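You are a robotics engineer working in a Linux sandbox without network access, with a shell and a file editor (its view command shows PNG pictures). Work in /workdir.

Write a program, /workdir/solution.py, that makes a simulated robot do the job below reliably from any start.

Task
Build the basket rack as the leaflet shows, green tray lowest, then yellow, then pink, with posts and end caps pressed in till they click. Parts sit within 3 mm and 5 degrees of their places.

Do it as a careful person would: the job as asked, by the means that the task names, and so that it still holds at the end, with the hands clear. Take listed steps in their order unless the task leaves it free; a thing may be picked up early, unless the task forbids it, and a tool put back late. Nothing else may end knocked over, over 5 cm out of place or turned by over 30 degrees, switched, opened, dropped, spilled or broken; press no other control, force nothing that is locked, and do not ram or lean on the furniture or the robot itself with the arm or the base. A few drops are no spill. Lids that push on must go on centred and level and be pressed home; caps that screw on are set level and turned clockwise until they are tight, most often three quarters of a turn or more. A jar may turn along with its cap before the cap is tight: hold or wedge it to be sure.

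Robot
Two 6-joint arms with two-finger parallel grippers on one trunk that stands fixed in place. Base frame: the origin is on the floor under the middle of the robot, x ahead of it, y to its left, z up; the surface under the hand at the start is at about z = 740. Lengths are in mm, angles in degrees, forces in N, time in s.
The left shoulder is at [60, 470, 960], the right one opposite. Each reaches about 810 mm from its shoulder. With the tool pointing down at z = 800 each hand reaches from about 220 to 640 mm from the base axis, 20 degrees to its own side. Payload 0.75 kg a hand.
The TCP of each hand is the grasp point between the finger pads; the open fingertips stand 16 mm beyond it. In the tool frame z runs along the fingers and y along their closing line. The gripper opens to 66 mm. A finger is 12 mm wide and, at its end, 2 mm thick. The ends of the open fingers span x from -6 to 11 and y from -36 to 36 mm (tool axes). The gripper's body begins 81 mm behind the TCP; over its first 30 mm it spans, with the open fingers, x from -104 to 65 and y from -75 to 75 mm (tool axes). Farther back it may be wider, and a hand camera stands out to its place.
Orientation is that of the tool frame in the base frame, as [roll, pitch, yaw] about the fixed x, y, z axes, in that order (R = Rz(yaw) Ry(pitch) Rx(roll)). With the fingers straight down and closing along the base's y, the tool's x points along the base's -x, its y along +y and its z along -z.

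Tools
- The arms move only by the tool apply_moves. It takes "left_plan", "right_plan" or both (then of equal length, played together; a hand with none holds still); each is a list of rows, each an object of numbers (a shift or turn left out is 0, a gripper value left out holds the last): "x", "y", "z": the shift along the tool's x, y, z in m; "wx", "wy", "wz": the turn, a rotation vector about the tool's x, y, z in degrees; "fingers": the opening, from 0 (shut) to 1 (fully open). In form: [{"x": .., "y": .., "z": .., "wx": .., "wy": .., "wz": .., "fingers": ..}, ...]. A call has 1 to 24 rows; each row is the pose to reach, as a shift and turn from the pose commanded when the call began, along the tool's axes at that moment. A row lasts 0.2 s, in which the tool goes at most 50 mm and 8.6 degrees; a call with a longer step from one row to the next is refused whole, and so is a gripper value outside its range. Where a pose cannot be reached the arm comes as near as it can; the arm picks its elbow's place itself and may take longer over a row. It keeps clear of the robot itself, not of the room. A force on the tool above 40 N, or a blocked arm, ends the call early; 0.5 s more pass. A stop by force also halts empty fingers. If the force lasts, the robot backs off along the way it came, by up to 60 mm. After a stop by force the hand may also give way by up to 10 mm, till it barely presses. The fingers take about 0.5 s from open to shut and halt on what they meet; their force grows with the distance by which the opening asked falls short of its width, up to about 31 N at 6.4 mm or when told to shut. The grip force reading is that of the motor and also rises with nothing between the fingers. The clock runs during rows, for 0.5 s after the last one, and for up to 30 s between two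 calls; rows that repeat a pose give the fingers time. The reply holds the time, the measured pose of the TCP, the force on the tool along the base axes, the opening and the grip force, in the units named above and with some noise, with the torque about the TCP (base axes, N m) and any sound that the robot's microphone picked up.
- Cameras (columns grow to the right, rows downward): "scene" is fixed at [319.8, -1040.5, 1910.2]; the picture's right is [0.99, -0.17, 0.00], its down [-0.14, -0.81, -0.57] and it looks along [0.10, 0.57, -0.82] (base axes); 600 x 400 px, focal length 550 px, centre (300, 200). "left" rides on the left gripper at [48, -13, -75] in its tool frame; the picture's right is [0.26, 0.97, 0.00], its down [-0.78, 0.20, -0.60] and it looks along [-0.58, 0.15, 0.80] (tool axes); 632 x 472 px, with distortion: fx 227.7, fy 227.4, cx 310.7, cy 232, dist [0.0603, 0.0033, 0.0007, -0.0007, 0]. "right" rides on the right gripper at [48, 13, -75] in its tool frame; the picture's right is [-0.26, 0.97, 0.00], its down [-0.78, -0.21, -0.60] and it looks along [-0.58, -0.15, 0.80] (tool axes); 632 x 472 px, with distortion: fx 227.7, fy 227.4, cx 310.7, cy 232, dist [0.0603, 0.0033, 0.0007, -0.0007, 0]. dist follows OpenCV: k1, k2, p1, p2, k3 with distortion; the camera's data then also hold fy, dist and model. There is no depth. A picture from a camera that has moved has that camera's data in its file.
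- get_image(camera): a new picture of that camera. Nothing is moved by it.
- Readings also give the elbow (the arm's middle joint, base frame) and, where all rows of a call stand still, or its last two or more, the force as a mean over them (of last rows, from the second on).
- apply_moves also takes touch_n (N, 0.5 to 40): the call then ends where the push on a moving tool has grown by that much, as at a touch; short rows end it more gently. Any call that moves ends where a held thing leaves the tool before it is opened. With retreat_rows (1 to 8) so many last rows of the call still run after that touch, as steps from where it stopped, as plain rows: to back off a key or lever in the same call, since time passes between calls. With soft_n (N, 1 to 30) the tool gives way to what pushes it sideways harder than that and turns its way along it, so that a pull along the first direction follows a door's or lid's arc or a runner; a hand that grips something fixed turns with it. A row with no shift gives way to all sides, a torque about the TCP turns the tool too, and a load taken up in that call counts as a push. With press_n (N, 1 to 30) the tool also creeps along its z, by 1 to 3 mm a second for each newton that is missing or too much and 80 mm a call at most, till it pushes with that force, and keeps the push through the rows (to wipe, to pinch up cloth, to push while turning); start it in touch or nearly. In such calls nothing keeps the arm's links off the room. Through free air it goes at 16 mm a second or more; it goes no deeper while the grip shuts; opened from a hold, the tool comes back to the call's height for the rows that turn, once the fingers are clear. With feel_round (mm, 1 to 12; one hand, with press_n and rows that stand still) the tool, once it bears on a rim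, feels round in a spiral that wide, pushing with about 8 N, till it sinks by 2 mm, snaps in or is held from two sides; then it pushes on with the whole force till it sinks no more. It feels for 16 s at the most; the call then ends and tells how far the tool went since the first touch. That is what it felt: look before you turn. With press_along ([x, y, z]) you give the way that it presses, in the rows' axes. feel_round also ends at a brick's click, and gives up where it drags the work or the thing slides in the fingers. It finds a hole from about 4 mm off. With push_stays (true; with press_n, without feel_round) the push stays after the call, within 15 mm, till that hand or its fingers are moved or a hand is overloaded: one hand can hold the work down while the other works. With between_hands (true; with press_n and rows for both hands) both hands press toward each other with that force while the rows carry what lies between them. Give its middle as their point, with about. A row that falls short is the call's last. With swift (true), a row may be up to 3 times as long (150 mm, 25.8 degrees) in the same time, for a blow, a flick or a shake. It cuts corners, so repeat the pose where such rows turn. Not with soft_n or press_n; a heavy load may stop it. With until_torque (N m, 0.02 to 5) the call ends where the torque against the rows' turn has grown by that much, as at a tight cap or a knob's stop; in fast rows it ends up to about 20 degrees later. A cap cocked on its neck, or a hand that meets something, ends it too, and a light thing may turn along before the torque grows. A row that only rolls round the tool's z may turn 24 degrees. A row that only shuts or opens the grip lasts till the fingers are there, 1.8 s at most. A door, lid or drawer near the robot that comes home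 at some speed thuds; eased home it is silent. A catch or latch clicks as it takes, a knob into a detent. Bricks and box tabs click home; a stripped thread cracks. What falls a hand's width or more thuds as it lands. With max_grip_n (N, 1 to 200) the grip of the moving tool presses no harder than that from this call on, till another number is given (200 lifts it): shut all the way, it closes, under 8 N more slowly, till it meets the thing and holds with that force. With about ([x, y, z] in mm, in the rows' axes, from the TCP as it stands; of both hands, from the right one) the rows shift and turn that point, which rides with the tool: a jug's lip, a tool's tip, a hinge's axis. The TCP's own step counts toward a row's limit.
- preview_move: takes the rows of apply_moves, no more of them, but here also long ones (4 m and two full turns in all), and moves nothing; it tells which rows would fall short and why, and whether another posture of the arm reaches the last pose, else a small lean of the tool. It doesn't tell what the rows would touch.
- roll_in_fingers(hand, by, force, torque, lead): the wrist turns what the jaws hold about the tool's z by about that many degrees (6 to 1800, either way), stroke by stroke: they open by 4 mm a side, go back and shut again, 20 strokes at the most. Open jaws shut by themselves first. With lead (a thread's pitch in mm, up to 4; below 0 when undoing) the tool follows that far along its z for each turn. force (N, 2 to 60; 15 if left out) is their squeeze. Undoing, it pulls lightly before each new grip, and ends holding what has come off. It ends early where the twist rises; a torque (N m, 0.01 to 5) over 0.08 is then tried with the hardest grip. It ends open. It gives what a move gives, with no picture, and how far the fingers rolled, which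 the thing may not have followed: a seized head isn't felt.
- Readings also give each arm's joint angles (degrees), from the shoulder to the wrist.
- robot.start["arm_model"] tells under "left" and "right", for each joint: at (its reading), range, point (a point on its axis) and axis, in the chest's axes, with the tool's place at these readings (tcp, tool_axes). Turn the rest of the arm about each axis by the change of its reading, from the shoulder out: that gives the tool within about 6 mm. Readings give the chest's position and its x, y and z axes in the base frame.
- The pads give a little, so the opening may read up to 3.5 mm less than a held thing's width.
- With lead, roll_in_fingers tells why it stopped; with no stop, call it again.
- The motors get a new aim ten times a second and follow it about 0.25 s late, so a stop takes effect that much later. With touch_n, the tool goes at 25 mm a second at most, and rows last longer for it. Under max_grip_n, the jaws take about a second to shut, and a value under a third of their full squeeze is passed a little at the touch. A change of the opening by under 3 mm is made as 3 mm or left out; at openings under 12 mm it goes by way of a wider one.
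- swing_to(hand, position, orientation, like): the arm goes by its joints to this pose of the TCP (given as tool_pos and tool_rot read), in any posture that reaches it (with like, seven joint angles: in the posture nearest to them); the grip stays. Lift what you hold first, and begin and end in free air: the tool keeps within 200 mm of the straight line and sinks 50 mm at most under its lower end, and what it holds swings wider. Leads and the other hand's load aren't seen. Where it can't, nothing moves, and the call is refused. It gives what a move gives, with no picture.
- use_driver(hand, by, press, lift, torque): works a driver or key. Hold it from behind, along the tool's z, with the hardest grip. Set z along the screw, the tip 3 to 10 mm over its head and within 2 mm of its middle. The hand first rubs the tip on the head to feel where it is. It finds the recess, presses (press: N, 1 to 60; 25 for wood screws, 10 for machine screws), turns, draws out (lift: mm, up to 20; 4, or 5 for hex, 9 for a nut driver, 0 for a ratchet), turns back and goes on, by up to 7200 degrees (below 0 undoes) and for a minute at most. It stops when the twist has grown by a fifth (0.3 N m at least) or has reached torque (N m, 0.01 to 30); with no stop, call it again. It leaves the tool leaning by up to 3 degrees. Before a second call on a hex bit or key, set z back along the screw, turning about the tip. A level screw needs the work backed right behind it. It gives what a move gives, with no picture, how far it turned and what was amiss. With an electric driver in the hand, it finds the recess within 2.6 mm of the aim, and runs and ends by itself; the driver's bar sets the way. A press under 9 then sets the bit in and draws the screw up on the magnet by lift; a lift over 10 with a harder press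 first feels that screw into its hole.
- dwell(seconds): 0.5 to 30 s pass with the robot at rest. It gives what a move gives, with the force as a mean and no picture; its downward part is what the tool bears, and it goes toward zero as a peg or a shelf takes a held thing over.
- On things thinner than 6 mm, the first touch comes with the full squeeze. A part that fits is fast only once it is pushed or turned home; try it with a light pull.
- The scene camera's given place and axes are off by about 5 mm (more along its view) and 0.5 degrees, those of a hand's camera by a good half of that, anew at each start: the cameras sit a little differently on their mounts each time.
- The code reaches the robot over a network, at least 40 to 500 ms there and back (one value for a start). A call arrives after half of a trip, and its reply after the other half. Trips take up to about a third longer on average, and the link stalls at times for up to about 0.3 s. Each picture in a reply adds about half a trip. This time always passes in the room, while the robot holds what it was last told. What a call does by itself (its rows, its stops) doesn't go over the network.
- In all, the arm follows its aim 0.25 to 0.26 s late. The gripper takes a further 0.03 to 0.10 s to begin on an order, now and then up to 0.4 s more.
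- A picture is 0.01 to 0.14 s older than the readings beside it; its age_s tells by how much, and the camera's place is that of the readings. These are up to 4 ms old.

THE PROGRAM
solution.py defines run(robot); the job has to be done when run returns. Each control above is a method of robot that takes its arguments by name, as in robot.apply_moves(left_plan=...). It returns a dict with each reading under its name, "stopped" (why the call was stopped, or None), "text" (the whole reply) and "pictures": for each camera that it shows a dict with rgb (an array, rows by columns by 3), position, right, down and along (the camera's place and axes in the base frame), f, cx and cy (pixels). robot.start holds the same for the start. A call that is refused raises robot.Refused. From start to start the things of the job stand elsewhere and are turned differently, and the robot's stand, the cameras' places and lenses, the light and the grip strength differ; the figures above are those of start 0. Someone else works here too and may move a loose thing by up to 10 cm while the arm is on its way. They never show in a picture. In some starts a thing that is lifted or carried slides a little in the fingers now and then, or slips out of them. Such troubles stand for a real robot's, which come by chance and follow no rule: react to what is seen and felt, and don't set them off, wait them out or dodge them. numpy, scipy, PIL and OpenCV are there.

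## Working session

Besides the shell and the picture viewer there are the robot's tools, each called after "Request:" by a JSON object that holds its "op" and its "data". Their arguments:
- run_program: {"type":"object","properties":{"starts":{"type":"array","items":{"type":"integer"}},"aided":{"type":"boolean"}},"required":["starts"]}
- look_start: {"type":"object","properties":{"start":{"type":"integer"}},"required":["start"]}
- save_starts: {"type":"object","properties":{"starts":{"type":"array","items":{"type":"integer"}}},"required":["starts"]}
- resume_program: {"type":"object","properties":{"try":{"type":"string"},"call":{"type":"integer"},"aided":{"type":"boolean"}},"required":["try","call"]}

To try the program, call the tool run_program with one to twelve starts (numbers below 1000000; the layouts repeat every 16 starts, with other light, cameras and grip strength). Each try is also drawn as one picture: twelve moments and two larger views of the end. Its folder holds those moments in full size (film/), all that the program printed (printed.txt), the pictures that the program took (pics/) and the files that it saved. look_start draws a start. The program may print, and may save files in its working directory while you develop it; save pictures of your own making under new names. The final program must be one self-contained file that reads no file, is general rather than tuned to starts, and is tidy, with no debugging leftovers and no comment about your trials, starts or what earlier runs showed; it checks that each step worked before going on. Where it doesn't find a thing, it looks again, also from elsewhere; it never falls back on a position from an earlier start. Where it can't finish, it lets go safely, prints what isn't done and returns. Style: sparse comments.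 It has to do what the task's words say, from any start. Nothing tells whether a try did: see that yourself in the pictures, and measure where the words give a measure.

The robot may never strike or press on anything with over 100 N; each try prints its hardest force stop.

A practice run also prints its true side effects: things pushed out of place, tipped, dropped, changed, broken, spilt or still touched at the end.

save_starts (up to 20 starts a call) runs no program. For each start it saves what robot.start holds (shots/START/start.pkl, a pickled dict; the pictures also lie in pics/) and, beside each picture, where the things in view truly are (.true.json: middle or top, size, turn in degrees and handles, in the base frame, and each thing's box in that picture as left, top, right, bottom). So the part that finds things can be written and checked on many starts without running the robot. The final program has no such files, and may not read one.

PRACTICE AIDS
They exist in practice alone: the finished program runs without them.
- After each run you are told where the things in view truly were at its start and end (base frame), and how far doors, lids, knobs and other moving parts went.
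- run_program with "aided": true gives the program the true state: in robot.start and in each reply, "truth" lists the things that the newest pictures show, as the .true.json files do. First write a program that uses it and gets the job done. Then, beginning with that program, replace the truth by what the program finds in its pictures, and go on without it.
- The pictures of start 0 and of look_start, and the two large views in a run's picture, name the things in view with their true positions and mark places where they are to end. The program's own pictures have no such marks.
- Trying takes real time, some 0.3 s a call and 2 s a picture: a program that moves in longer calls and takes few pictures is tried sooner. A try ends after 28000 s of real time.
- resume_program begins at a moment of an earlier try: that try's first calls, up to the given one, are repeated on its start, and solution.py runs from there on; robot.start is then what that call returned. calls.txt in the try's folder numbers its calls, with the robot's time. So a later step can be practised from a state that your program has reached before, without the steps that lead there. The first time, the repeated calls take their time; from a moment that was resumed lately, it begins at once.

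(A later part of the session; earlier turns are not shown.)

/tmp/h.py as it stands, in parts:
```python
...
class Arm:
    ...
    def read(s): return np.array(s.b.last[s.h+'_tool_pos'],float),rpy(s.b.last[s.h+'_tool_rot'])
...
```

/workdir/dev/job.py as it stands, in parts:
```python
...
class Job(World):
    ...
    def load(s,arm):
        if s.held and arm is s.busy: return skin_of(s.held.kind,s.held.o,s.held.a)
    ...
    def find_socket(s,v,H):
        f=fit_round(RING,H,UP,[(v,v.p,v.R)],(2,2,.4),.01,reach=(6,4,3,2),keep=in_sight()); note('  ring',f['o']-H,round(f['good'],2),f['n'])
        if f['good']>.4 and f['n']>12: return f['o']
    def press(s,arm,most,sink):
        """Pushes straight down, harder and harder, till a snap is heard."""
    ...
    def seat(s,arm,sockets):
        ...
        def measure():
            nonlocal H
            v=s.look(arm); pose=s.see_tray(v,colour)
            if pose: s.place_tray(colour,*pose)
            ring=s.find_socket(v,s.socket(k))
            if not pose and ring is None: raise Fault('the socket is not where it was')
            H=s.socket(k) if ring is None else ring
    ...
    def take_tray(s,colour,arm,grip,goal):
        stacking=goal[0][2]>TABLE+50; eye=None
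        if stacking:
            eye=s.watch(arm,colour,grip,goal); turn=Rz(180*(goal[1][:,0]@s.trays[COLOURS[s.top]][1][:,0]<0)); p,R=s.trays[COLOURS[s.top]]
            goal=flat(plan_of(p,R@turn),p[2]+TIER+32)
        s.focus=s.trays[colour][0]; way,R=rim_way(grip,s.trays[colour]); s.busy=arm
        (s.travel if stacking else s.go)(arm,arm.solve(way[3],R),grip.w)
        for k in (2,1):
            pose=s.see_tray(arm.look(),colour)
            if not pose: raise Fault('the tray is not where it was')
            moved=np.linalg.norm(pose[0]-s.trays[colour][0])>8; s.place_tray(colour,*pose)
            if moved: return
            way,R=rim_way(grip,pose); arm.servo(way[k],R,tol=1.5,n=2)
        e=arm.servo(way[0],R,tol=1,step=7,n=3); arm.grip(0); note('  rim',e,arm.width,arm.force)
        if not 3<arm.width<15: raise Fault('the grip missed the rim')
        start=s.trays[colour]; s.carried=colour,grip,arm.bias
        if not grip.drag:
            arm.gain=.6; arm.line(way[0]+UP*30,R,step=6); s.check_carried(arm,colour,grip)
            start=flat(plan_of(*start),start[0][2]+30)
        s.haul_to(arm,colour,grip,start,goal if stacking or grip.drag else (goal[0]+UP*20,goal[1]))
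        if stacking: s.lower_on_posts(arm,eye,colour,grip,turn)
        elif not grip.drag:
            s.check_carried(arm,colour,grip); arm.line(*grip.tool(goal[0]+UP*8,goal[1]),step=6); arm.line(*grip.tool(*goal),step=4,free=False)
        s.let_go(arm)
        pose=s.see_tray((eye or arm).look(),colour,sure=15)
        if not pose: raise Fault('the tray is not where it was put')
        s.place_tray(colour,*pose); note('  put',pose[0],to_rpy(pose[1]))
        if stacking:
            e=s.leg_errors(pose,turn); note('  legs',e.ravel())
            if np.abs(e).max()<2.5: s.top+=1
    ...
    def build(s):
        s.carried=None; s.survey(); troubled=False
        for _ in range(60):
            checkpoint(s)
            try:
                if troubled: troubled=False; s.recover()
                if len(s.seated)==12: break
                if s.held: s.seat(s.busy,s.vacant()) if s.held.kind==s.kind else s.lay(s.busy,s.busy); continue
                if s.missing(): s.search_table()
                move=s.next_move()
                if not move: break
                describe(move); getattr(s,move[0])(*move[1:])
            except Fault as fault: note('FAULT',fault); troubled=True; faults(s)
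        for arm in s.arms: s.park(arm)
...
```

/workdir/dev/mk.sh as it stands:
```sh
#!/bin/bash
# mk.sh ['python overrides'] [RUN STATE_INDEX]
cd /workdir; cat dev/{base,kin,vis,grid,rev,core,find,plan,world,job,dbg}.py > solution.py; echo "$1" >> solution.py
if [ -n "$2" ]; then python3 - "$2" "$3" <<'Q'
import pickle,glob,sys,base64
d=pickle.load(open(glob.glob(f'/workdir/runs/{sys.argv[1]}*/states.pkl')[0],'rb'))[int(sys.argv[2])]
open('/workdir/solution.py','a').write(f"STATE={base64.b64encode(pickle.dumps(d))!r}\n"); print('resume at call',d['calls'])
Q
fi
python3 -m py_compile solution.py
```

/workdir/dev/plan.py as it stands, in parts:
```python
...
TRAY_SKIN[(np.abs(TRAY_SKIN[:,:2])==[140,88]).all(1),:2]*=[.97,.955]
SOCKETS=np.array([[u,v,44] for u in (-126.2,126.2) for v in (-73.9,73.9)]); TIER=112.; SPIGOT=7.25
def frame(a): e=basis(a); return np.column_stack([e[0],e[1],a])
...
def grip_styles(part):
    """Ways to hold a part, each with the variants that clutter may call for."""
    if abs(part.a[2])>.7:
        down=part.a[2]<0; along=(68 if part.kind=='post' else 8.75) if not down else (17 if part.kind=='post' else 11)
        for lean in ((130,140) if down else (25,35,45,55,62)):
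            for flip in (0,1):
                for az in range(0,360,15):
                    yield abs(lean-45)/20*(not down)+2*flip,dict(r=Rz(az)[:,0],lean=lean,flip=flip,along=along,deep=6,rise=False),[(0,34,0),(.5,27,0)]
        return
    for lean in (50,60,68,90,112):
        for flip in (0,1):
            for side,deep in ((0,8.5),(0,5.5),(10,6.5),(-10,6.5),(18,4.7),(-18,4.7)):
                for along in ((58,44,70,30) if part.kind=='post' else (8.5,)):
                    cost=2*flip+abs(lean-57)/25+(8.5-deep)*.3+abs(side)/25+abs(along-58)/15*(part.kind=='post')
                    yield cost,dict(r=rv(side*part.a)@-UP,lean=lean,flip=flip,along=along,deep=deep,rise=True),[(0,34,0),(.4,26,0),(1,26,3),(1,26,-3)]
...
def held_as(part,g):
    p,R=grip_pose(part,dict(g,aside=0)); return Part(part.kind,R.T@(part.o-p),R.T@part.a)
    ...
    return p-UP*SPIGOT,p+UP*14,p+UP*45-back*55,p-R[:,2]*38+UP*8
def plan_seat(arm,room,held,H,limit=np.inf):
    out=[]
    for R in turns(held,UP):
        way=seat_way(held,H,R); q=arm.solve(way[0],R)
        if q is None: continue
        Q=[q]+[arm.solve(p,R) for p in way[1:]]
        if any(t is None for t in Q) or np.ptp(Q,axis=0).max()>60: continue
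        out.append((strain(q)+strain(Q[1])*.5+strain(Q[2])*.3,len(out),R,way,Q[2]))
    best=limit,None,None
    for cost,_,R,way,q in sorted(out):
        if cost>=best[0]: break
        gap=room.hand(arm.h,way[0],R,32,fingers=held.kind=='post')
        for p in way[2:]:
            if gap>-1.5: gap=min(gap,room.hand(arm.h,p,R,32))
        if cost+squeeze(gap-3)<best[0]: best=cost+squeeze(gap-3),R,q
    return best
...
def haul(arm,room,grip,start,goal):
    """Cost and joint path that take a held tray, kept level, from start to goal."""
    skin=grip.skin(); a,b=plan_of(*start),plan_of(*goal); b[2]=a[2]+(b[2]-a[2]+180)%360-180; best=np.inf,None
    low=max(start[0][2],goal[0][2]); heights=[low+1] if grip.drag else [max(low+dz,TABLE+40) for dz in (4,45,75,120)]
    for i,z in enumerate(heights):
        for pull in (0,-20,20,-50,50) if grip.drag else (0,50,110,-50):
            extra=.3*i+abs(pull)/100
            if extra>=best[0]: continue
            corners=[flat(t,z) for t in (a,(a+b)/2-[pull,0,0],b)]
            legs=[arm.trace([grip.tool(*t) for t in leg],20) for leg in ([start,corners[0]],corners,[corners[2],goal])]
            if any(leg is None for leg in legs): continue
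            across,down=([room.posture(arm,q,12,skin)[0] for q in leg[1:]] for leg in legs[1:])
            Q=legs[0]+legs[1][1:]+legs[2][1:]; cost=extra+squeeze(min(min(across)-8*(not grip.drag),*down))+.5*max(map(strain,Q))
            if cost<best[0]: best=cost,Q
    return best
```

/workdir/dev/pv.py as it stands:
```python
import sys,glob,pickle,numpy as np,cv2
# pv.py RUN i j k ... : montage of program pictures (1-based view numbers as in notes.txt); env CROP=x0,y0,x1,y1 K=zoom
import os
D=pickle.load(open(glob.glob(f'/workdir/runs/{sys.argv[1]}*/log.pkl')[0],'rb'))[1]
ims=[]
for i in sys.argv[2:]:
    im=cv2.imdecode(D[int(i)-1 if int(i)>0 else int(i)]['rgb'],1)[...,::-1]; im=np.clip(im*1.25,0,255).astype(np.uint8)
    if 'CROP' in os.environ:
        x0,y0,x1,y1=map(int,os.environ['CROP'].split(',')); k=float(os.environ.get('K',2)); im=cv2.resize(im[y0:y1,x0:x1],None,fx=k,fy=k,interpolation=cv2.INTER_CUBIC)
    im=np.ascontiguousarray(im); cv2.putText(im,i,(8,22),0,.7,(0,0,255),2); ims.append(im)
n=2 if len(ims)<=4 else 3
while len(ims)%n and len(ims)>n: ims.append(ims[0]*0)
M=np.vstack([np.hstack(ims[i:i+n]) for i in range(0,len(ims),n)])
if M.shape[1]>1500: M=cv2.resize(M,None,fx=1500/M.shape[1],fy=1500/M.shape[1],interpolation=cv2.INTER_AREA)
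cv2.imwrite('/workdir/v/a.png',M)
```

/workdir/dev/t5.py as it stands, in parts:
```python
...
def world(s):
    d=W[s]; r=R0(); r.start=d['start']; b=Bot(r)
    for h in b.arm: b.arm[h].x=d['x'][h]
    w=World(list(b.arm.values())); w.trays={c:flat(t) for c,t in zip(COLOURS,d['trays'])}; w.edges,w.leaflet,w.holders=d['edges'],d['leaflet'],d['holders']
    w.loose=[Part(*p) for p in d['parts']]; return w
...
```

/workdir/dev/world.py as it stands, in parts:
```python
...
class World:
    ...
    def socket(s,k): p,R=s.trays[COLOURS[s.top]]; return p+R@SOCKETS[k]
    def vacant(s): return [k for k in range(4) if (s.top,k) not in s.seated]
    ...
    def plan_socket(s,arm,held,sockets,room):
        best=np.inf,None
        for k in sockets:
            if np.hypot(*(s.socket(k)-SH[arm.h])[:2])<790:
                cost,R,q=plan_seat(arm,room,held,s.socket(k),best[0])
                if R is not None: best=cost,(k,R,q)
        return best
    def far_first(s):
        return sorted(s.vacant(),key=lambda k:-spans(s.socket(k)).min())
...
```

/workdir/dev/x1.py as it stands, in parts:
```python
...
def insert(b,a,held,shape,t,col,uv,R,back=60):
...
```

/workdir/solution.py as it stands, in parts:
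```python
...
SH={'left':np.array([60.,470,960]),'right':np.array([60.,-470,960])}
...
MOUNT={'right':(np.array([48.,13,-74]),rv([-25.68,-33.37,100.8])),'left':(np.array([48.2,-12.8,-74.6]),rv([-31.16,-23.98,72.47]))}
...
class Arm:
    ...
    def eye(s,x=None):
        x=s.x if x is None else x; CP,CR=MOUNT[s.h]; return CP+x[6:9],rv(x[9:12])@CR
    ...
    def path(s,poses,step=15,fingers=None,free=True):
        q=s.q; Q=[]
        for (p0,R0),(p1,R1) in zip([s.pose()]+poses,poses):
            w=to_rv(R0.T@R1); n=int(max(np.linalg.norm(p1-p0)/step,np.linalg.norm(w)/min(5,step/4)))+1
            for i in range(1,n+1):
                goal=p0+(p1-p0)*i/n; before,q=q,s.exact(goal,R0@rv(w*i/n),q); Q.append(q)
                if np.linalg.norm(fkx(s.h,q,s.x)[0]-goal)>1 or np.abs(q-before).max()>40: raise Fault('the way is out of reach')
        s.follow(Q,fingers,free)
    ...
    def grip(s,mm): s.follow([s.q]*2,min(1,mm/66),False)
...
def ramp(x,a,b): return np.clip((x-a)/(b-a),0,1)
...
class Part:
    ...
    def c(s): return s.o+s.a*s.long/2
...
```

```bash
cd /workdir; grep -v -E "grid|part \[|held|ring" runs/022_start0/notes.txt | cut -c1-140; echo; sed -n '/== tray green/,$p' runs/022_start2/notes.txt | head -16 | cut -c1-140;  sed -n '/== tray green/,$p' runs/022_start5/notes.txt | head -16 | cut -c1-140
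```

```text
41/19 cal 29 [0.8 0.9 0.9 1.6] [575.8 -161.6 89.9 590.3 181.8 98.7 574.9 -477. 89.9]
41/19 parts 8 4
41/19 == tray yellow left drag [134.7 -0. 44.2] [590.3 286.8 740.]
45/21 FAULT the tray is not where it was
53/24 rescan [590.3 181.8 740.] 3
53/24 parts 8 4
53/24 == tray yellow left drag [0. 82.5 26.] [625.7 286.6 740.]
63/26 rim [0.6 0.9 1.5] 13.0 [0.9 0.1 0.3]
63/26 haul 0.0
68/27 put [629.6 277.6 739.3] [0.1 0.1 88.7]
68/27 == relay right post [460.3 -98.6 751.2] [-0.4 -0.9 0.] {'lean': 68, 'flip': 0, 'along': 58, 'deep': 6.5, 'w': 26, 'aside': 3} right
80/29 grip [2.5 -0.8 0.7] 19.4 -0.3
91/32 == tray green right drag [-134.7 0. 44.2] [570. -30. 740.]
99/34 rim [-0.3 0.5 -0.7] 13.7 [2.1 0.1 -0.1]
99/34 haul 0.1
104/35 put [574.1 -34.5 739.9] [-0. 0.1 89.6]
104/35 == fetch left post [365.6 138.8 750.4] [1. 0.3 0.] {'lean': 60, 'flip': 0, 'along': 58, 'deep': 8.5, 'w': 34, 'aside': 0} 2
112/37 grip [-0.8 0.2 -0.5] 19.4 4.9
121/39 in [0. -0.4 3.9] [0.2 -0.4 -5.2] [-4.5 3.6 2.7]
124/39 TEXT heard: snap
125/39 press 16 [1. -0.2 -1.3] [1.6 -2.2 19.3]
128/39 == fetch right post [428.3 -673.3 751.] [1. 0. 0.] {'lean': 60, 'flip': 0, 'along': 58, 'deep': 8.5, 'w': 34, 'aside': 0} 0
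136/41 grip [0.5 -0.5 0.4] 19.4 11.3
146/43 in [0.4 -0.3 3.9] [-0.3 0.9 -4.4] [-5.5 -1.8 2.6]
148/43 TEXT heard: snap
149/43 press 12 [0.9 0.2 -1.5] [-3.2 -1.6 16.7]
152/43 == fetch left post [415.6 16.6 785.7] [-0. 0. 1.] {'lean': 45, 'flip': 0, 'along': 68, 'deep': 6, 'w': 34, 'aside': 0} 3
160/45 grip [-0.7 -1.2 0.] 19.6 13.5
169/47 in [-0.1 -1. 3.8] [0.8 -1.1 -1.2] [-0.3 0.2 5.1]
176/48 in [0.3 -1. 5.2] [0.2 -0.1 -6.8] [-0.6 -0.3 2.1]
180/48 TEXT heard: snap
181/48 press 20 [-0.4 0.8 -2.2] [-1. 0.7 22.4]
184/48 == fetch right post [408.2 -547. 751.2] [0.7 0.7 0.] {'lean': 60, 'flip': 0, 'along': 58, 'deep': 8.5, 'w': 34, 'aside': 0} 1
192/50 grip [-0.3 -0.4 0.5] 19.4 8.0
202/52 in [0.3 -0.6 3.7] [-0.5 -0.7 -4.7] [-2.8 -3.5 3.3]
204/52 TEXT heard: snap
205/52 press 12 [0.4 0.1 -1.5] [-4.3 -4.4 18.7]
208/52 == tray yellow left [134.7 -0. 44.2] [575. -34.5 884.]
219/55 rim [-0.2 0.2 0.5] 8.8 [-3.2 0. 0.4]
221/56 carried [-0.1 -5.1 0.2]
221/56 haul 0.0
223/57 legs [-5.2 1.1 25.8] [-8. 1.5 12.] roll -0.9 [-1.5 0.4 -0.4]
225/58 legs [-0.5 1.2 21.3] [-1.7 1.3 15.3] roll -0.8 [-0.8 -0.4 0.9]
229/59 legs [0.4 0.5 20.9] [0.2 0.6 15.8] roll -0.1 [1.2 -0.3 0.]
231/60 legs [2.5 -1. 17.6] [3.9 -0.9 10.4] roll 0.0 [-4.4 2.9 0.9]
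233/61 legs [0.4 -2.9 18.5] [1.2 -2.8 10.6] roll 0.3 [6.1 -3.7 -1.7]
235/62 legs [-0.4 0.5 15.7] [-0.5 1. 1.1] roll 0.2 [6.4 -3.8 -2.7]
237/63 legs [-0.8 -0.2 4.5] [-1.3 -0.1 -0.9] roll -0.0 [-2.8 1. 0.9]
239/64 legs [0.3 -0.7 -1.5] [0.2 -0.7 -1.5] roll 0.2 [0.4 0.1 1.6]
243/65 put [575.4 -38.1 849.8] [-0.1 -0. 89.5]
243/65 legs [0.1 -0.5 -1.4 0.1 -0.5 -1.7 0.1 -0.5 -1.3 0.1 -0.5 -1.5]
243/65 == fetch left post [415.4 -38.7 785.6] [-0. 0. 1.] {'lean': 55, 'flip': 0, 'along': 68, 'deep': 6, 'w': 34, 'aside': 0} 2
253/67 grip [-0.4 -0.2 -0.8] 19.6 20
260/69 FAULT the socket is not where it was
267/72 rescan [575.4 -38.1 858.8] 3
267/72 parts 3 4
277/75 in [-0. 0.6 3.3] [0.4 0.1 -5.2] [1.1 -1. 2.2]
279/75 TEXT heard: snap
280/75 press 12 [0.4 -0.3 -1.5] [-1.6 1.5 15.8]
283/75 == relay right post [437.5 -171.4 751.9] [-0.5 0.9 -0.] {'lean': 68, 'flip': 0, 'along': 58, 'deep': 6.5, 'w': 26, 'aside': 0} left
291/77 grip [1. -0.5 0.8] 19.4 6.5
301/80 == fetch left post [351.8 19.6 750.7] [0.2 -1. -0.] {'lean': 90, 'flip': 0, 'along': 58, 'deep': 8.5, 'w': 34, 'aside': 0} 2
310/82 grip [0.3 -0.1 -0.4] 19.4 13.1
317/84 FAULT the socket is not where it was
324/87 rescan [575.4 -38.6 859.3] 3
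324/87 parts 2 4
330/89 FAULT the socket is not where it was
337/92 rescan [575.9 -39. 859.3] 3
337/92 parts 2 4
343/94 FAULT the socket is not where it was
343/94 END seated 5 top 1 faults 5 t 604.7 cpu 36

79/27 == tray green right drag [-134.7 40. 44.2] [580. -10. 740.]
81/28 grid g 138 37 0 0.3
83/29 grid g 108 21 1 0.5
87/29 rim [0.6 -0.5 -0.2] 15.4 [0.3 -0.1 0.6]
87/29 FAULT the grip missed the rim
95/32 rescan [594.5 -201.3 740.] 3
95/32 parts 8 4
95/32 == tray green right drag [-134.7 40. 44.2] [580. -10. 740.]
97/33 grid g 138 38 3 0.4
100/34 grid g 111 20 0 0.1
103/34 rim [0.8 -0.9 -0.6] 15.4 [-1.3 -0.4 0.5]
103/34 FAULT the grip missed the rim
111/37 rescan [592.9 -202. 740.1] 3
111/37 parts 8 4
111/37 == tray green right drag [-134.7 40. 44.2] [580. -10. 740.]
113/38 grid g 140 38 3 0.5
56/22 == tray green right drag [-134.7 40. 44.2] [570. -10. 740.]
59/23 grid g 132 39 0 0.4
62/24 grid g 103 19 0 0.5
67/24 rim [0.3 0.4 0.2] 15.5 [1.4 1.2 -0.6]
67/24 FAULT the grip missed the rim
75/27 rescan [596.6 -175.6 740.] 3
75/27 parts 8 4
75/27 == tray green right drag [-134.7 40. 44.2] [570. -10. 740.]
77/28 grid g 137 40 0 0.3
80/29 grid g 104 19 0 0.4
85/29 rim [0.3 -0.6 0.7] 15.8 [1.6 1. -0.4]
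85/29 FAULT the grip missed the rim
93/32 rescan [595. -175.9 739.7] 3
93/32 parts 8 4
93/32 == tray green right drag [-134.7 40. 44.2] [570. -10. 740.]
95/33 grid g 137 40 0 0.4
```

```bash
cd /workdir && python3 dev/pv.py 022_start0 68 69 84 89; grep -E "^(25[3-9]|260|31[0-7]|32[5-9]|330)/" runs/022_start0/notes.txt | cut -c1-140
```

```text
253/67 grip [-0.4 -0.2 -0.8] 19.6 20
256/68 held [-2.4 1.3 3.4] 2.2 0.74 0.59
256/68 grid y 88 10 13 0.4
260/69 held [-0. -0.3 -0.] 0.3 0.72 0.74
260/69 grid yellow None
260/69 ring [0.5 -0.3 0.] 0.92 12
260/69 FAULT the socket is not where it was
310/82 grip [0.3 -0.1 -0.4] 19.4 13.1
313/83 held poor 0.38 0.15
313/83 held [-1. -0. 19.6] 13.5 0.62 0.33
313/83 grid y 86 9 7 0.8
317/84 held [-0. 0. 0.8] 1.1 0.76 0.7
317/84 grid yellow None
317/84 ring [0. 0. 0.] 0.0 0
317/84 FAULT the socket is not where it was
326/88 held poor 0.65 0.45
326/88 held [0. -0.1 -0.3] 0.4 0.65 0.45
326/88 grid y 89 10 9 0.3
330/89 held [-0.1 -0. 0.8] 0.8 0.76 0.66
330/89 grid yellow None
330/89 ring [0. 0. 0.] 0.0 0
330/89 FAULT the socket is not where it was
```

View /workdir/v/a.png

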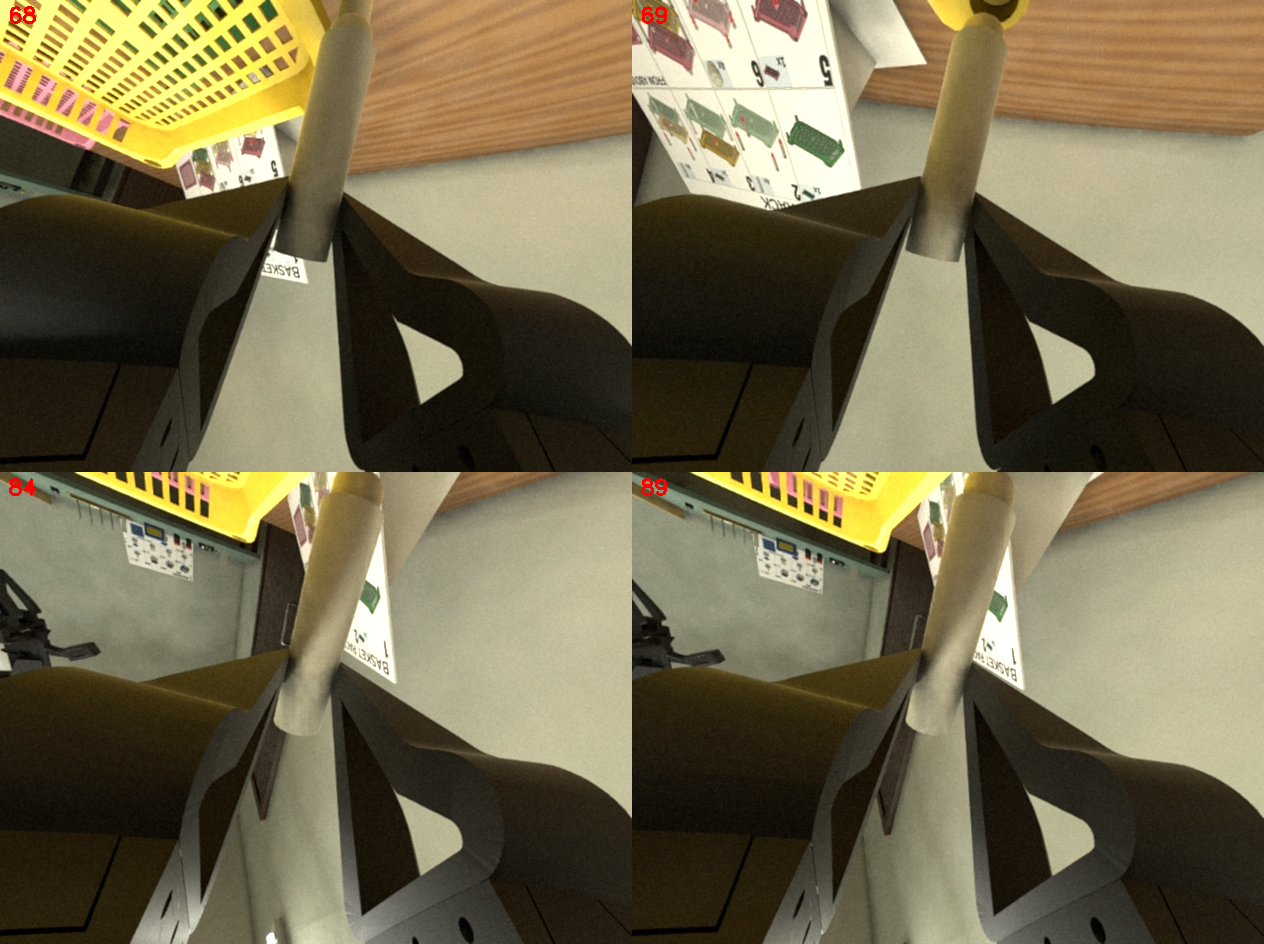

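```bash
cd /workdir && python3 - <<'E'
import re
def sub(f,a,b,n=1):
    s=open(f).read(); assert a in s,(f,a); open(f,'w').write(s.replace(a,b,n))
sub('dev/plan.py','TIER=112.','TIER=110.3')
sub('dev/job.py',"if not 3<arm.width<15:","if not 3<arm.width<(19 if grip.drag else 15):")
sub('dev/job.py',"""        if f['good']>.4 and f['n']>12: return f['o']
""","""        return f['n']>11,f['o'] if f['good']>.4 and f['n']>11 else None
""")
sub('dev/job.py',"""ring=s.find_socket(v,s.socket(k))
            if not pose and ring is None:""","""shown,ring=s.find_socket(v,s.socket(k))
            if shown and not pose and ring is None:""")
sub('dev/job.py',"s.seat(s.busy,s.vacant())","s.seat(s.busy,s.far_first())")
sub('dev/world.py',"""        best=np.inf,None
        for k in sockets:
            if np.hypot(*(s.socket(k)-SH[arm.h])[:2])<790:
                cost,R,q=plan_seat(arm,room,held,s.socket(k),best[0])
                if R is not None: best=cost,(k,R,q)
        return best
""","""        for k in sockets:
            if np.hypot(*(s.socket(k)-SH[arm.h])[:2])<790:
                cost,R,q=plan_seat(arm,room,held,s.socket(k))
                if R is not None: return cost+blindness(arm,held),(k,R,q)
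        return np.inf,None
""")
sub('dev/plan.py',"def plan_seat(","""def blindness(arm,held):
    \"\"\"Cost of a grip that leaves the socket outside the hand's picture.\"\"\"
    p,R=arm.eye(); c=(held.o-held.a*5-p)@R
    return 2*ramp(abs(c[1])/c[2],.86,.97)
def plan_seat(""")
sub('dev/plan.py',"""        down=part.a[2]<0; along=(68 if part.kind=='post' else 8.75) if not down else (17 if part.kind=='post' else 11)
        for lean in ((130,140) if down else (25,35,45,55,62)):
""","""        down=part.a[2]<0
        for lean in ((130,140) if down else (25,35,45,55,62)):
            along=(11 if down else 8.75) if part.kind=='cap' else 17 if down else 68 if lean<50 else 60
""")
E
cat > /tmp/b.py <<'E'
import sys; sys.path.insert(0,'/workdir'); import numpy as np
from solution import *
for kind,leans,alongs in (('post',(25,35,45,55,62),(68,60)),):
  for lean in leans:
    o=[]
    for al in alongs:
        p=Part('post',[0,0,0],UP); h=held_as(p,dict(r=np.array([1.,0,0]),lean=lean,flip=0,along=al,deep=6,rise=False)); c=(h.o-h.a*5-MOUNT['left'][0])@MOUNT['left'][1]; o.append(round(c[1]/c[2],2))
    print(lean,o)
for lean in (50,60,68,90,112):
    o=[]
    for al in (70,58,44,30):
        p=Part('post',[0,0,0],[1,0,0]); h=held_as(p,dict(r=-UP,lean=lean,flip=0,along=al,deep=8.5,rise=True)); c=(h.o-h.a*5-MOUNT['left'][0])@MOUNT['left'][1]; o.append(round(c[1]/c[2],2))
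    print('lying',lean,o)
E
dev/mk.sh 'MAXF=6' && python3 /tmp/b.py
```

```text
25 [np.float64(-0.57), np.float64(-0.53)]
35 [np.float64(-0.67), np.float64(-0.62)]
45 [np.float64(-0.78), np.float64(-0.71)]
55 [np.float64(-0.89), np.float64(-0.81)]
62 [np.float64(-0.98), np.float64(-0.87)]
lying 50 [np.float64(-0.84), np.float64(-0.73), np.float64(-0.6), np.float64(-0.46)]
lying 60 [np.float64(-0.95), np.float64(-0.81), np.float64(-0.65), np.float64(-0.49)]
lying 68 [np.float64(-1.05), np.float64(-0.88), np.float64(-0.69), np.float64(-0.51)]
lying 90 [np.float64(-1.36), np.float64(-1.04), np.float64(-0.75), np.float64(-0.53)]
lying 112 [np.float64(-1.54), np.float64(-1.04), np.float64(-0.69), np.float64(-0.46)]
```

```bash
cd /workdir && sed -i 's/ramp(abs(c\[1\])\/c\[2\],.86,.97)/ramp(abs(c[1])\/c[2],.8,.92)/' dev/plan.py && dev/mk.sh 'MAXF=6' && cat > dev/sum.sh <<'E'
#!/bin/bash
# sum.sh RUN : short digest of notes
for d in /workdir/runs/$1*; do echo "# $(basename $d)"; grep -E "==|FAULT|END|TEXT|stands|touch|poor" $d/notes.txt | grep -v "heard: snap" | sed -E "s/\{'lean': ([0-9]+), 'flip': ([0-9]), 'along': ([0-9.]+).*\}/L\1 f\2 a\3/; s/\.[0-9]+//g" | cut -c1-${2:-90}; done
E
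chmod +x dev/sum.sh
```

```text
(no output)
```

Request:
{"op": "run_program", "data": {"starts": [0,2,5]}}

```text
start 0: the program ran to its end; ended at 601 s after 345 calls; force stops 0; side effects: none; picture: runs/023_start0/film.png
truly, at the start (base frame, mm): basket tray middle [572.0, -160.0, 762.0], turned -90.0 degrees; basket tray middle [585.0, 183.0, 762.0], turned -81.0 degrees; basket tray middle [572.0, -475.0, 762.0], turned -90.0 degrees; rack post middle [361.0, 139.0, 751.0], turned -162.0 degrees; rack post middle [412.0, 17.0, 786.0], turned -90.0 degrees; rack post middle [412.0, -38.0, 786.0], turned -90.0 degrees; rack post middle [457.0, -97.0, 751.0], turned 66.0 degrees; rack post middle [433.0, -171.0, 751.0], turned -63.0 degrees; rack post middle [412.0, -283.0, 786.0], turned -90.0 degrees; rack post middle [412.0, -338.0, 786.0], turned -90.0 degrees; rack post middle [406.0, -545.0, 751.0], turned -138.0 degrees; end cap middle [406.0, 231.0, 750.0], turned -120.0 degrees; end cap middle [446.0, 160.0, 750.0], turned 107.0 degrees; end cap middle [393.0, -447.0, 750.0], turned -100.0 degrees; end cap middle [342.0, -630.0, 750.0], turned 91.0 degrees
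truly, at the end (base frame, mm): basket tray middle [558.0, -32.0, 762.0], turned -86.0 degrees; basket tray middle [558.0, -32.0, 872.0], turned -86.0 degrees; basket tray middle [572.0, -475.0, 762.0], turned -90.0 degrees; rack post middle [623.0, 99.0, 930.0], turned 110.0 degrees; rack post middle [623.0, 99.0, 820.0], turned -139.0 degrees; rack post middle [475.0, 89.0, 820.0], turned -90.0 degrees; rack post middle [593.0, -280.0, 751.0], turned -20.0 degrees; rack post middle [476.0, 89.0, 930.0], turned -89.0 degrees; rack post middle [640.0, -153.0, 930.0], turned -6.0 degrees; rack post middle [493.0, -163.0, 820.0], turned -100.0 degrees; rack post middle [640.0, -153.0, 820.0], turned -110.0 degrees; end cap middle [406.0, 231.0, 750.0], turned -120.0 degrees; end cap middle [446.0, 160.0, 750.0], turned 107.0 degrees; end cap middle [393.0, -447.0, 750.0], turned -100.0 degrees; end cap middle [342.0, -630.0, 750.0], turned 91.0 degrees
131/37 FAULT stopped in row 3 (right hand): the held thing left the tool; the commanded pose is now the measured one
345/84 END seated 7 top 1 faults 1 t 600.4 cpu 29

start 2: the program ran to its end; ended at 392 s after 232 calls; force stops 0; side effects: none; picture: runs/023_start2/film.png
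truly, at the start (base frame, mm): basket tray middle [592.0, -204.0, 762.0], turned -94.0 degrees; basket tray middle [585.0, 152.0, 762.0], turned -85.0 degrees; basket tray middle [621.0, -520.0, 762.0], turned 5.0 degrees; rack post middle [412.0, 72.0, 786.0], turned -90.0 degrees; rack post middle [412.0, 17.0, 786.0], turned -90.0 degrees; rack post middle [412.0, -38.0, 786.0], turned -90.0 degrees; rack post middle [423.0, -162.0, 751.0], turned -175.0 degrees; rack post middle [452.0, -232.0, 751.0], turned -83.0 degrees; rack post middle [412.0, -283.0, 786.0], turned -90.0 degrees; rack post middle [412.0, -338.0, 786.0], turned -90.0 degrees; rack post middle [337.0, -310.0, 751.0], turned 81.0 degrees; end cap middle [339.0, 76.0, 750.0], turned 170.0 degrees; end cap middle [508.0, -26.0, 750.0], turned -120.0 degrees; end cap middle [438.0, -453.0, 750.0], turned -109.0 degrees; end cap middle [385.0, -510.0, 750.0], turned -43.0 degrees
truly, at the end (base frame, mm): basket tray middle [575.0, -16.0, 762.0], turned -87.0 degrees; basket tray middle [570.0, -16.0, 884.0], turned -87.0 degrees; basket tray middle [621.0, -520.0, 762.0], turned 5.0 degrees; rack post middle [642.0, 114.0, 820.0], turned -99.0 degrees; rack post middle [495.0, 107.0, 820.0], turned -90.0 degrees; rack post middle [412.0, -38.0, 786.0], turned -90.0 degrees; rack post middle [423.0, -162.0, 751.0], turned -175.0 degrees; rack post middle [655.0, -138.0, 820.0], turned 161.0 degrees; rack post middle [412.0, -283.0, 786.0], turned -90.0 degrees; rack post middle [508.0, -145.0, 820.0], turned -100.0 degrees; rack post middle [337.0, -310.0, 751.0], turned 81.0 degrees; end cap middle [339.0, 76.0, 750.0], turned 170.0 degrees; end cap middle [439.0, -678.0, 750.0], turned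 47.0 degrees; end cap middle [438.0, -453.0, 750.0], turned -109.0 degrees; end cap middle [385.0, -510.0, 750.0], turned -43.0 degrees; leaflet middle [824.0, -174.0, 873.0], turned -93.0 degrees
207/51 FAULT the tray is not in the hand
224/56 FAULT no place to watch from
226/56 FAULT no place to watch from
228/56 FAULT no place to watch from
230/56 FAULT no place to watch from
232/56 FAULT no place to watch from
232/56 END seated 4 top 0 faults 6 t 391.7 cpu 26

start 5: the program ran to its end; ended at 554 s after 285 calls; force stops 0; side effects: none; picture: runs/023_start5/film.png
truly, at the start (base frame, mm): basket tray middle [594.0, -180.0, 762.0], turned -90.0 degrees; basket tray middle [598.0, 138.0, 762.0], turned -92.0 degrees; basket tray middle [583.0, -493.0, 762.0], turned -89.0 degrees; rack post middle [412.0, 72.0, 786.0], turned -90.0 degrees; rack post middle [412.0, 17.0, 786.0], turned -90.0 degrees; rack post middle [412.0, -38.0, 786.0], turned -90.0 degrees; rack post middle [410.0, -172.0, 750.0], turned 54.0 degrees; rack post middle [412.0, -228.0, 786.0], turned -90.0 degrees; rack post middle [412.0, -283.0, 786.0], turned -90.0 degrees; rack post middle [412.0, -338.0, 786.0], turned -90.0 degrees; rack post middle [436.0, -444.0, 751.0], turned -117.0 degrees; end cap middle [333.0, 197.0, 750.0], turned -82.0 degrees; end cap middle [348.0, -31.0, 750.0], turned 169.0 degrees; end cap middle [373.0, -488.0, 750.0], turned -173.0 degrees; end cap middle [449.0, -603.0, 750.0], turned 84.0 degrees
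truly, at the end (base frame, mm): basket tray middle [561.0, -17.0, 762.0], turned -87.0 degrees; basket tray middle [547.0, 5.0, 830.0], turned -88.0 degrees; basket tray middle [583.0, -493.0, 762.0], turned -89.0 degrees; rack post middle [629.0, 113.0, 820.0], turned -82.0 degrees; rack post middle [481.0, 105.0, 820.0], turned -90.0 degrees; rack post middle [412.0, -38.0, 786.0], turned -90.0 degrees; rack post middle [410.0, -172.0, 750.0], turned 54.0 degrees; rack post middle [412.0, -228.0, 786.0], turned -90.0 degrees; rack post middle [494.0, -147.0, 820.0], turned -100.0 degrees; rack post middle [641.0, -139.0, 820.0], turned -120.0 degrees; rack post middle [436.0, -444.0, 751.0], turned -117.0 degrees; end cap middle [348.0, -31.0, 750.0], turned 169.0 degrees; end cap middle [373.0, -488.0, 750.0], turned -173.0 degrees; end cap middle [449.0, -603.0, 750.0], turned 84.0 degrees; leaflet middle [814.0, -115.0, 873.0], turned -87.0 degrees
212/48 FAULT the tray is not in the hand
229/53 FAULT the tray is not where it was
243/58 FAULT the tray is not where it was
257/63 FAULT the tray is not where it was
271/68 FAULT the tray is not where it was
285/73 FAULT the tray is not where it was
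285/73 END seated 4 top 0 faults 6 t 553.2 cpu 26
```

```bash
cd /workdir; sed -n '/== tray yellow left \[/,$p' runs/023_start2/notes.txt | head -30 | cut -c1-130; echo; sed -n '/== tray yellow left \[/,$p' runs/023_start5/notes.txt | head -34 | cut -c1-130; echo; grep -E "^(12[0-9]|13[0-9]|14[0-9])/" runs/023_start0/notes.txt | cut -c1-130; tail -5 runs/023_start0/notes.txt
```

```text
194/46 == tray yellow left [134.7 -0. 44.2] [576.9 -12. 882.3]
196/47 grid g 135 34 0 0.9
198/48 grid y 85 17 9 0.8
200/49 grid y 81 11 9 0.2
203/49 rim [-0.2 1. -0.3] 8.9 [3.1 0.4 -0.4]
205/50 grid y 74 19 4 1.0
205/50 carried [-0.1 -0.9 -0.1]
205/50 haul 0.0
207/51 grid y 136 29 41 0.8
207/51 grid g 80 11 3 0.3
207/51 FAULT the tray is not in the hand
219/54 rescan [571. -12.9 871.6] 3
219/54 parts 4 4
219/54 == tray yellow right [-134.7 0. 44.2] [576.8 -12.6 882.3]
222/55 grid g 134 38 0 1.5
224/56 grid y 91 17 21 9.6
224/56 == tray yellow right [-134.7 0. 44.2] [576.5 -12.8 882.3]
224/56 FAULT no place to watch from
226/56 rescan [576.5 -12.8 740.8] 0
226/56 == tray yellow right [-134.7 0. 44.2] [576.5 -12.8 882.3]
226/56 FAULT no place to watch from
228/56 rescan [576.5 -12.8 740.8] 0
228/56 == tray yellow right [-134.7 0. 44.2] [576.5 -12.8 882.3]
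228/56 FAULT no place to watch from
230/56 rescan [576.5 -12.8 740.8] 0
230/56 == tray yellow right [-134.7 0. 44.2] [576.5 -12.8 882.3]
230/56 FAULT no place to watch from
232/56 rescan [576.5 -12.8 740.8] 0
232/56 == tray yellow right [-134.7 0. 44.2] [576.5 -12.8 882.3]
232/56 FAULT no place to watch from

197/43 == tray yellow left [134.7 -0. 44.2] [563. -10.9 882.3]
199/44 grid g 130 30 1 1.5
201/45 grid y 84 18 1 0.4
204/46 grid y 78 8 5 0.5
208/46 rim [0.3 0.5 -0.4] 8.7 [-1. 0. -0.1]
210/47 grid y 69 16 1 1.4
210/47 carried [-0.2 -0.4 0.]
210/47 haul 0.0
212/48 grid y 131 26 46 0.8
212/48 grid g 89 9 1 0.2
212/48 FAULT the tray is not in the hand
224/51 rescan [558.5 -13.3 877.7] 3
224/51 parts 4 4
224/51 == tray yellow right [-134.7 0. 44.2] [563.4 -11.9 882.3]
227/52 grid g 129 9 3 0.6
229/53 grid yellow None
229/53 FAULT the tray is not where it was
239/56 rescan [558.5 -13.3 877.7] 3
239/56 parts 4 4
239/56 == tray yellow right [-134.7 0. 44.2] [562.8 -12. 882.3]
241/57 grid g 130 13 0 0.4
243/58 grid yellow None
243/58 FAULT the tray is not where it was
253/61 rescan [558.5 -13.3 877.7] 3
253/61 parts 4 4
253/61 == tray yellow right [-134.7 0. 44.2] [562.4 -12. 882.3]
255/62 grid g 127 6 0 0.2
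257/63 grid yellow None
257/63 FAULT the tray is not where it was
267/66 rescan [558.5 -13.3 877.7] 3
267/66 parts 4 4
267/66 == tray yellow right [-134.7 0. 44.2] [562.5 -11.8 882.3]
269/67 grid g 127 7 3 0.4
271/68 grid yellow None

122/36 part [0.1 -0.2 -0.1] 0.98
124/37 part [-0. -0. -0.1] 0.99
127/37 grip [0.8 -0.9 -0.2] 19.4 15.0
129/37 TEXT heard: thud
129/37 TEXT stopped in row 3 (right hand): the held thing left the tool; the commanded pose is now the measured one
131/37 FAULT stopped in row 3 (right hand): the held thing left the tool; the commanded pose is now the measured one
141/40 rescan [563. -30.8 749.2] 3
141/40 parts 6 4
147/43 rescan [412. -630. 740.] 3
147/43 parts 6 5
147/43 == fetch right post [408.6 -546.8 751.2] [0.7 0.7 0.] {'lean': 60, 'flip': 0, 'along': 58, 'deep': 8.5, 'w': 34, 'aside': 0
149/44 part [-0.2 0. -0.5] 0.96
336/84 ring [0.3 0.5 0.1] 0.93 38
338/84 in [-0.1 0.1 3.9] [0.1 0.6 -5.] [0. 0.7 1.9]
340/84 TEXT heard: snap
341/84 press 12 [-0.8 0.5 -1.6] [-0.4 0.3 17.5]
345/84 END seated 7 top 1 faults 1 t 600.4 cpu 29
```

```bash
cd /workdir && python3 - <<'E'
import pickle,numpy as np
np.set_printoptions(precision=0,suppress=True)
L=pickle.load(open('runs/023_start0/log.pkl','rb'))[0]
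for i in range(125,133):
    n,kw,r=L[i]; print(i+1,n,len(kw.get('right_plan',[])),r.get('time_s'),r.get('right_tool_pos'),r.get('right_gripper_width'))
import sys; sys.path.insert(0,'.')
S=pickle.load(open('runs/023_start0/states.pkl','rb'))
for k,o,a in S[-1]['loose']: print(k,o,a.round(2))
E
grep "== fetch" runs/023_start0/notes.txt | sed -n 2p | cut -c1-100; python3 dev/pv.py 023_start0 38 39 41 42
```

```text
126 apply_moves 4 227.9 [448.5, -678.3, 756.8] 33.8
127 apply_moves 3 229.3 [448.6, -678.6, 757.3] 19.4
128 apply_moves 6 231.3 [449.5, -678.3, 802.9] 19.4
129 apply_moves 24 237.1 [624.2, -208.7, 965.1] 19.4
130 apply_moves 3 238.7 [621.7, -209.7, 899.5] 0.0
131 swing_to 0 239.7 [621.6, -209.6, 899.6] 0.0
132 apply_moves 3 241.1 [623.2, -210.2, 899.9] 30.1
133 apply_moves 6 243.1 [623.0, -210.6, 946.9] 30.1
cap [ 344. -632.  741.] [-0.  0.  1.]
cap [ 383. -568.  740.] [-0.  0.  1.]
cap [ 396. -449.  741.] [0. 0. 1.]
cap [411. 230. 741.] [-0.  0.  1.]
cap [451. 159. 740.] [-0.  0.  1.]
119/35 == fetch right post [428.2 -679.8 750.9] [1. -0. 0.] {'lean': 60, 'flip': 0, 'along': 58, 'de
```

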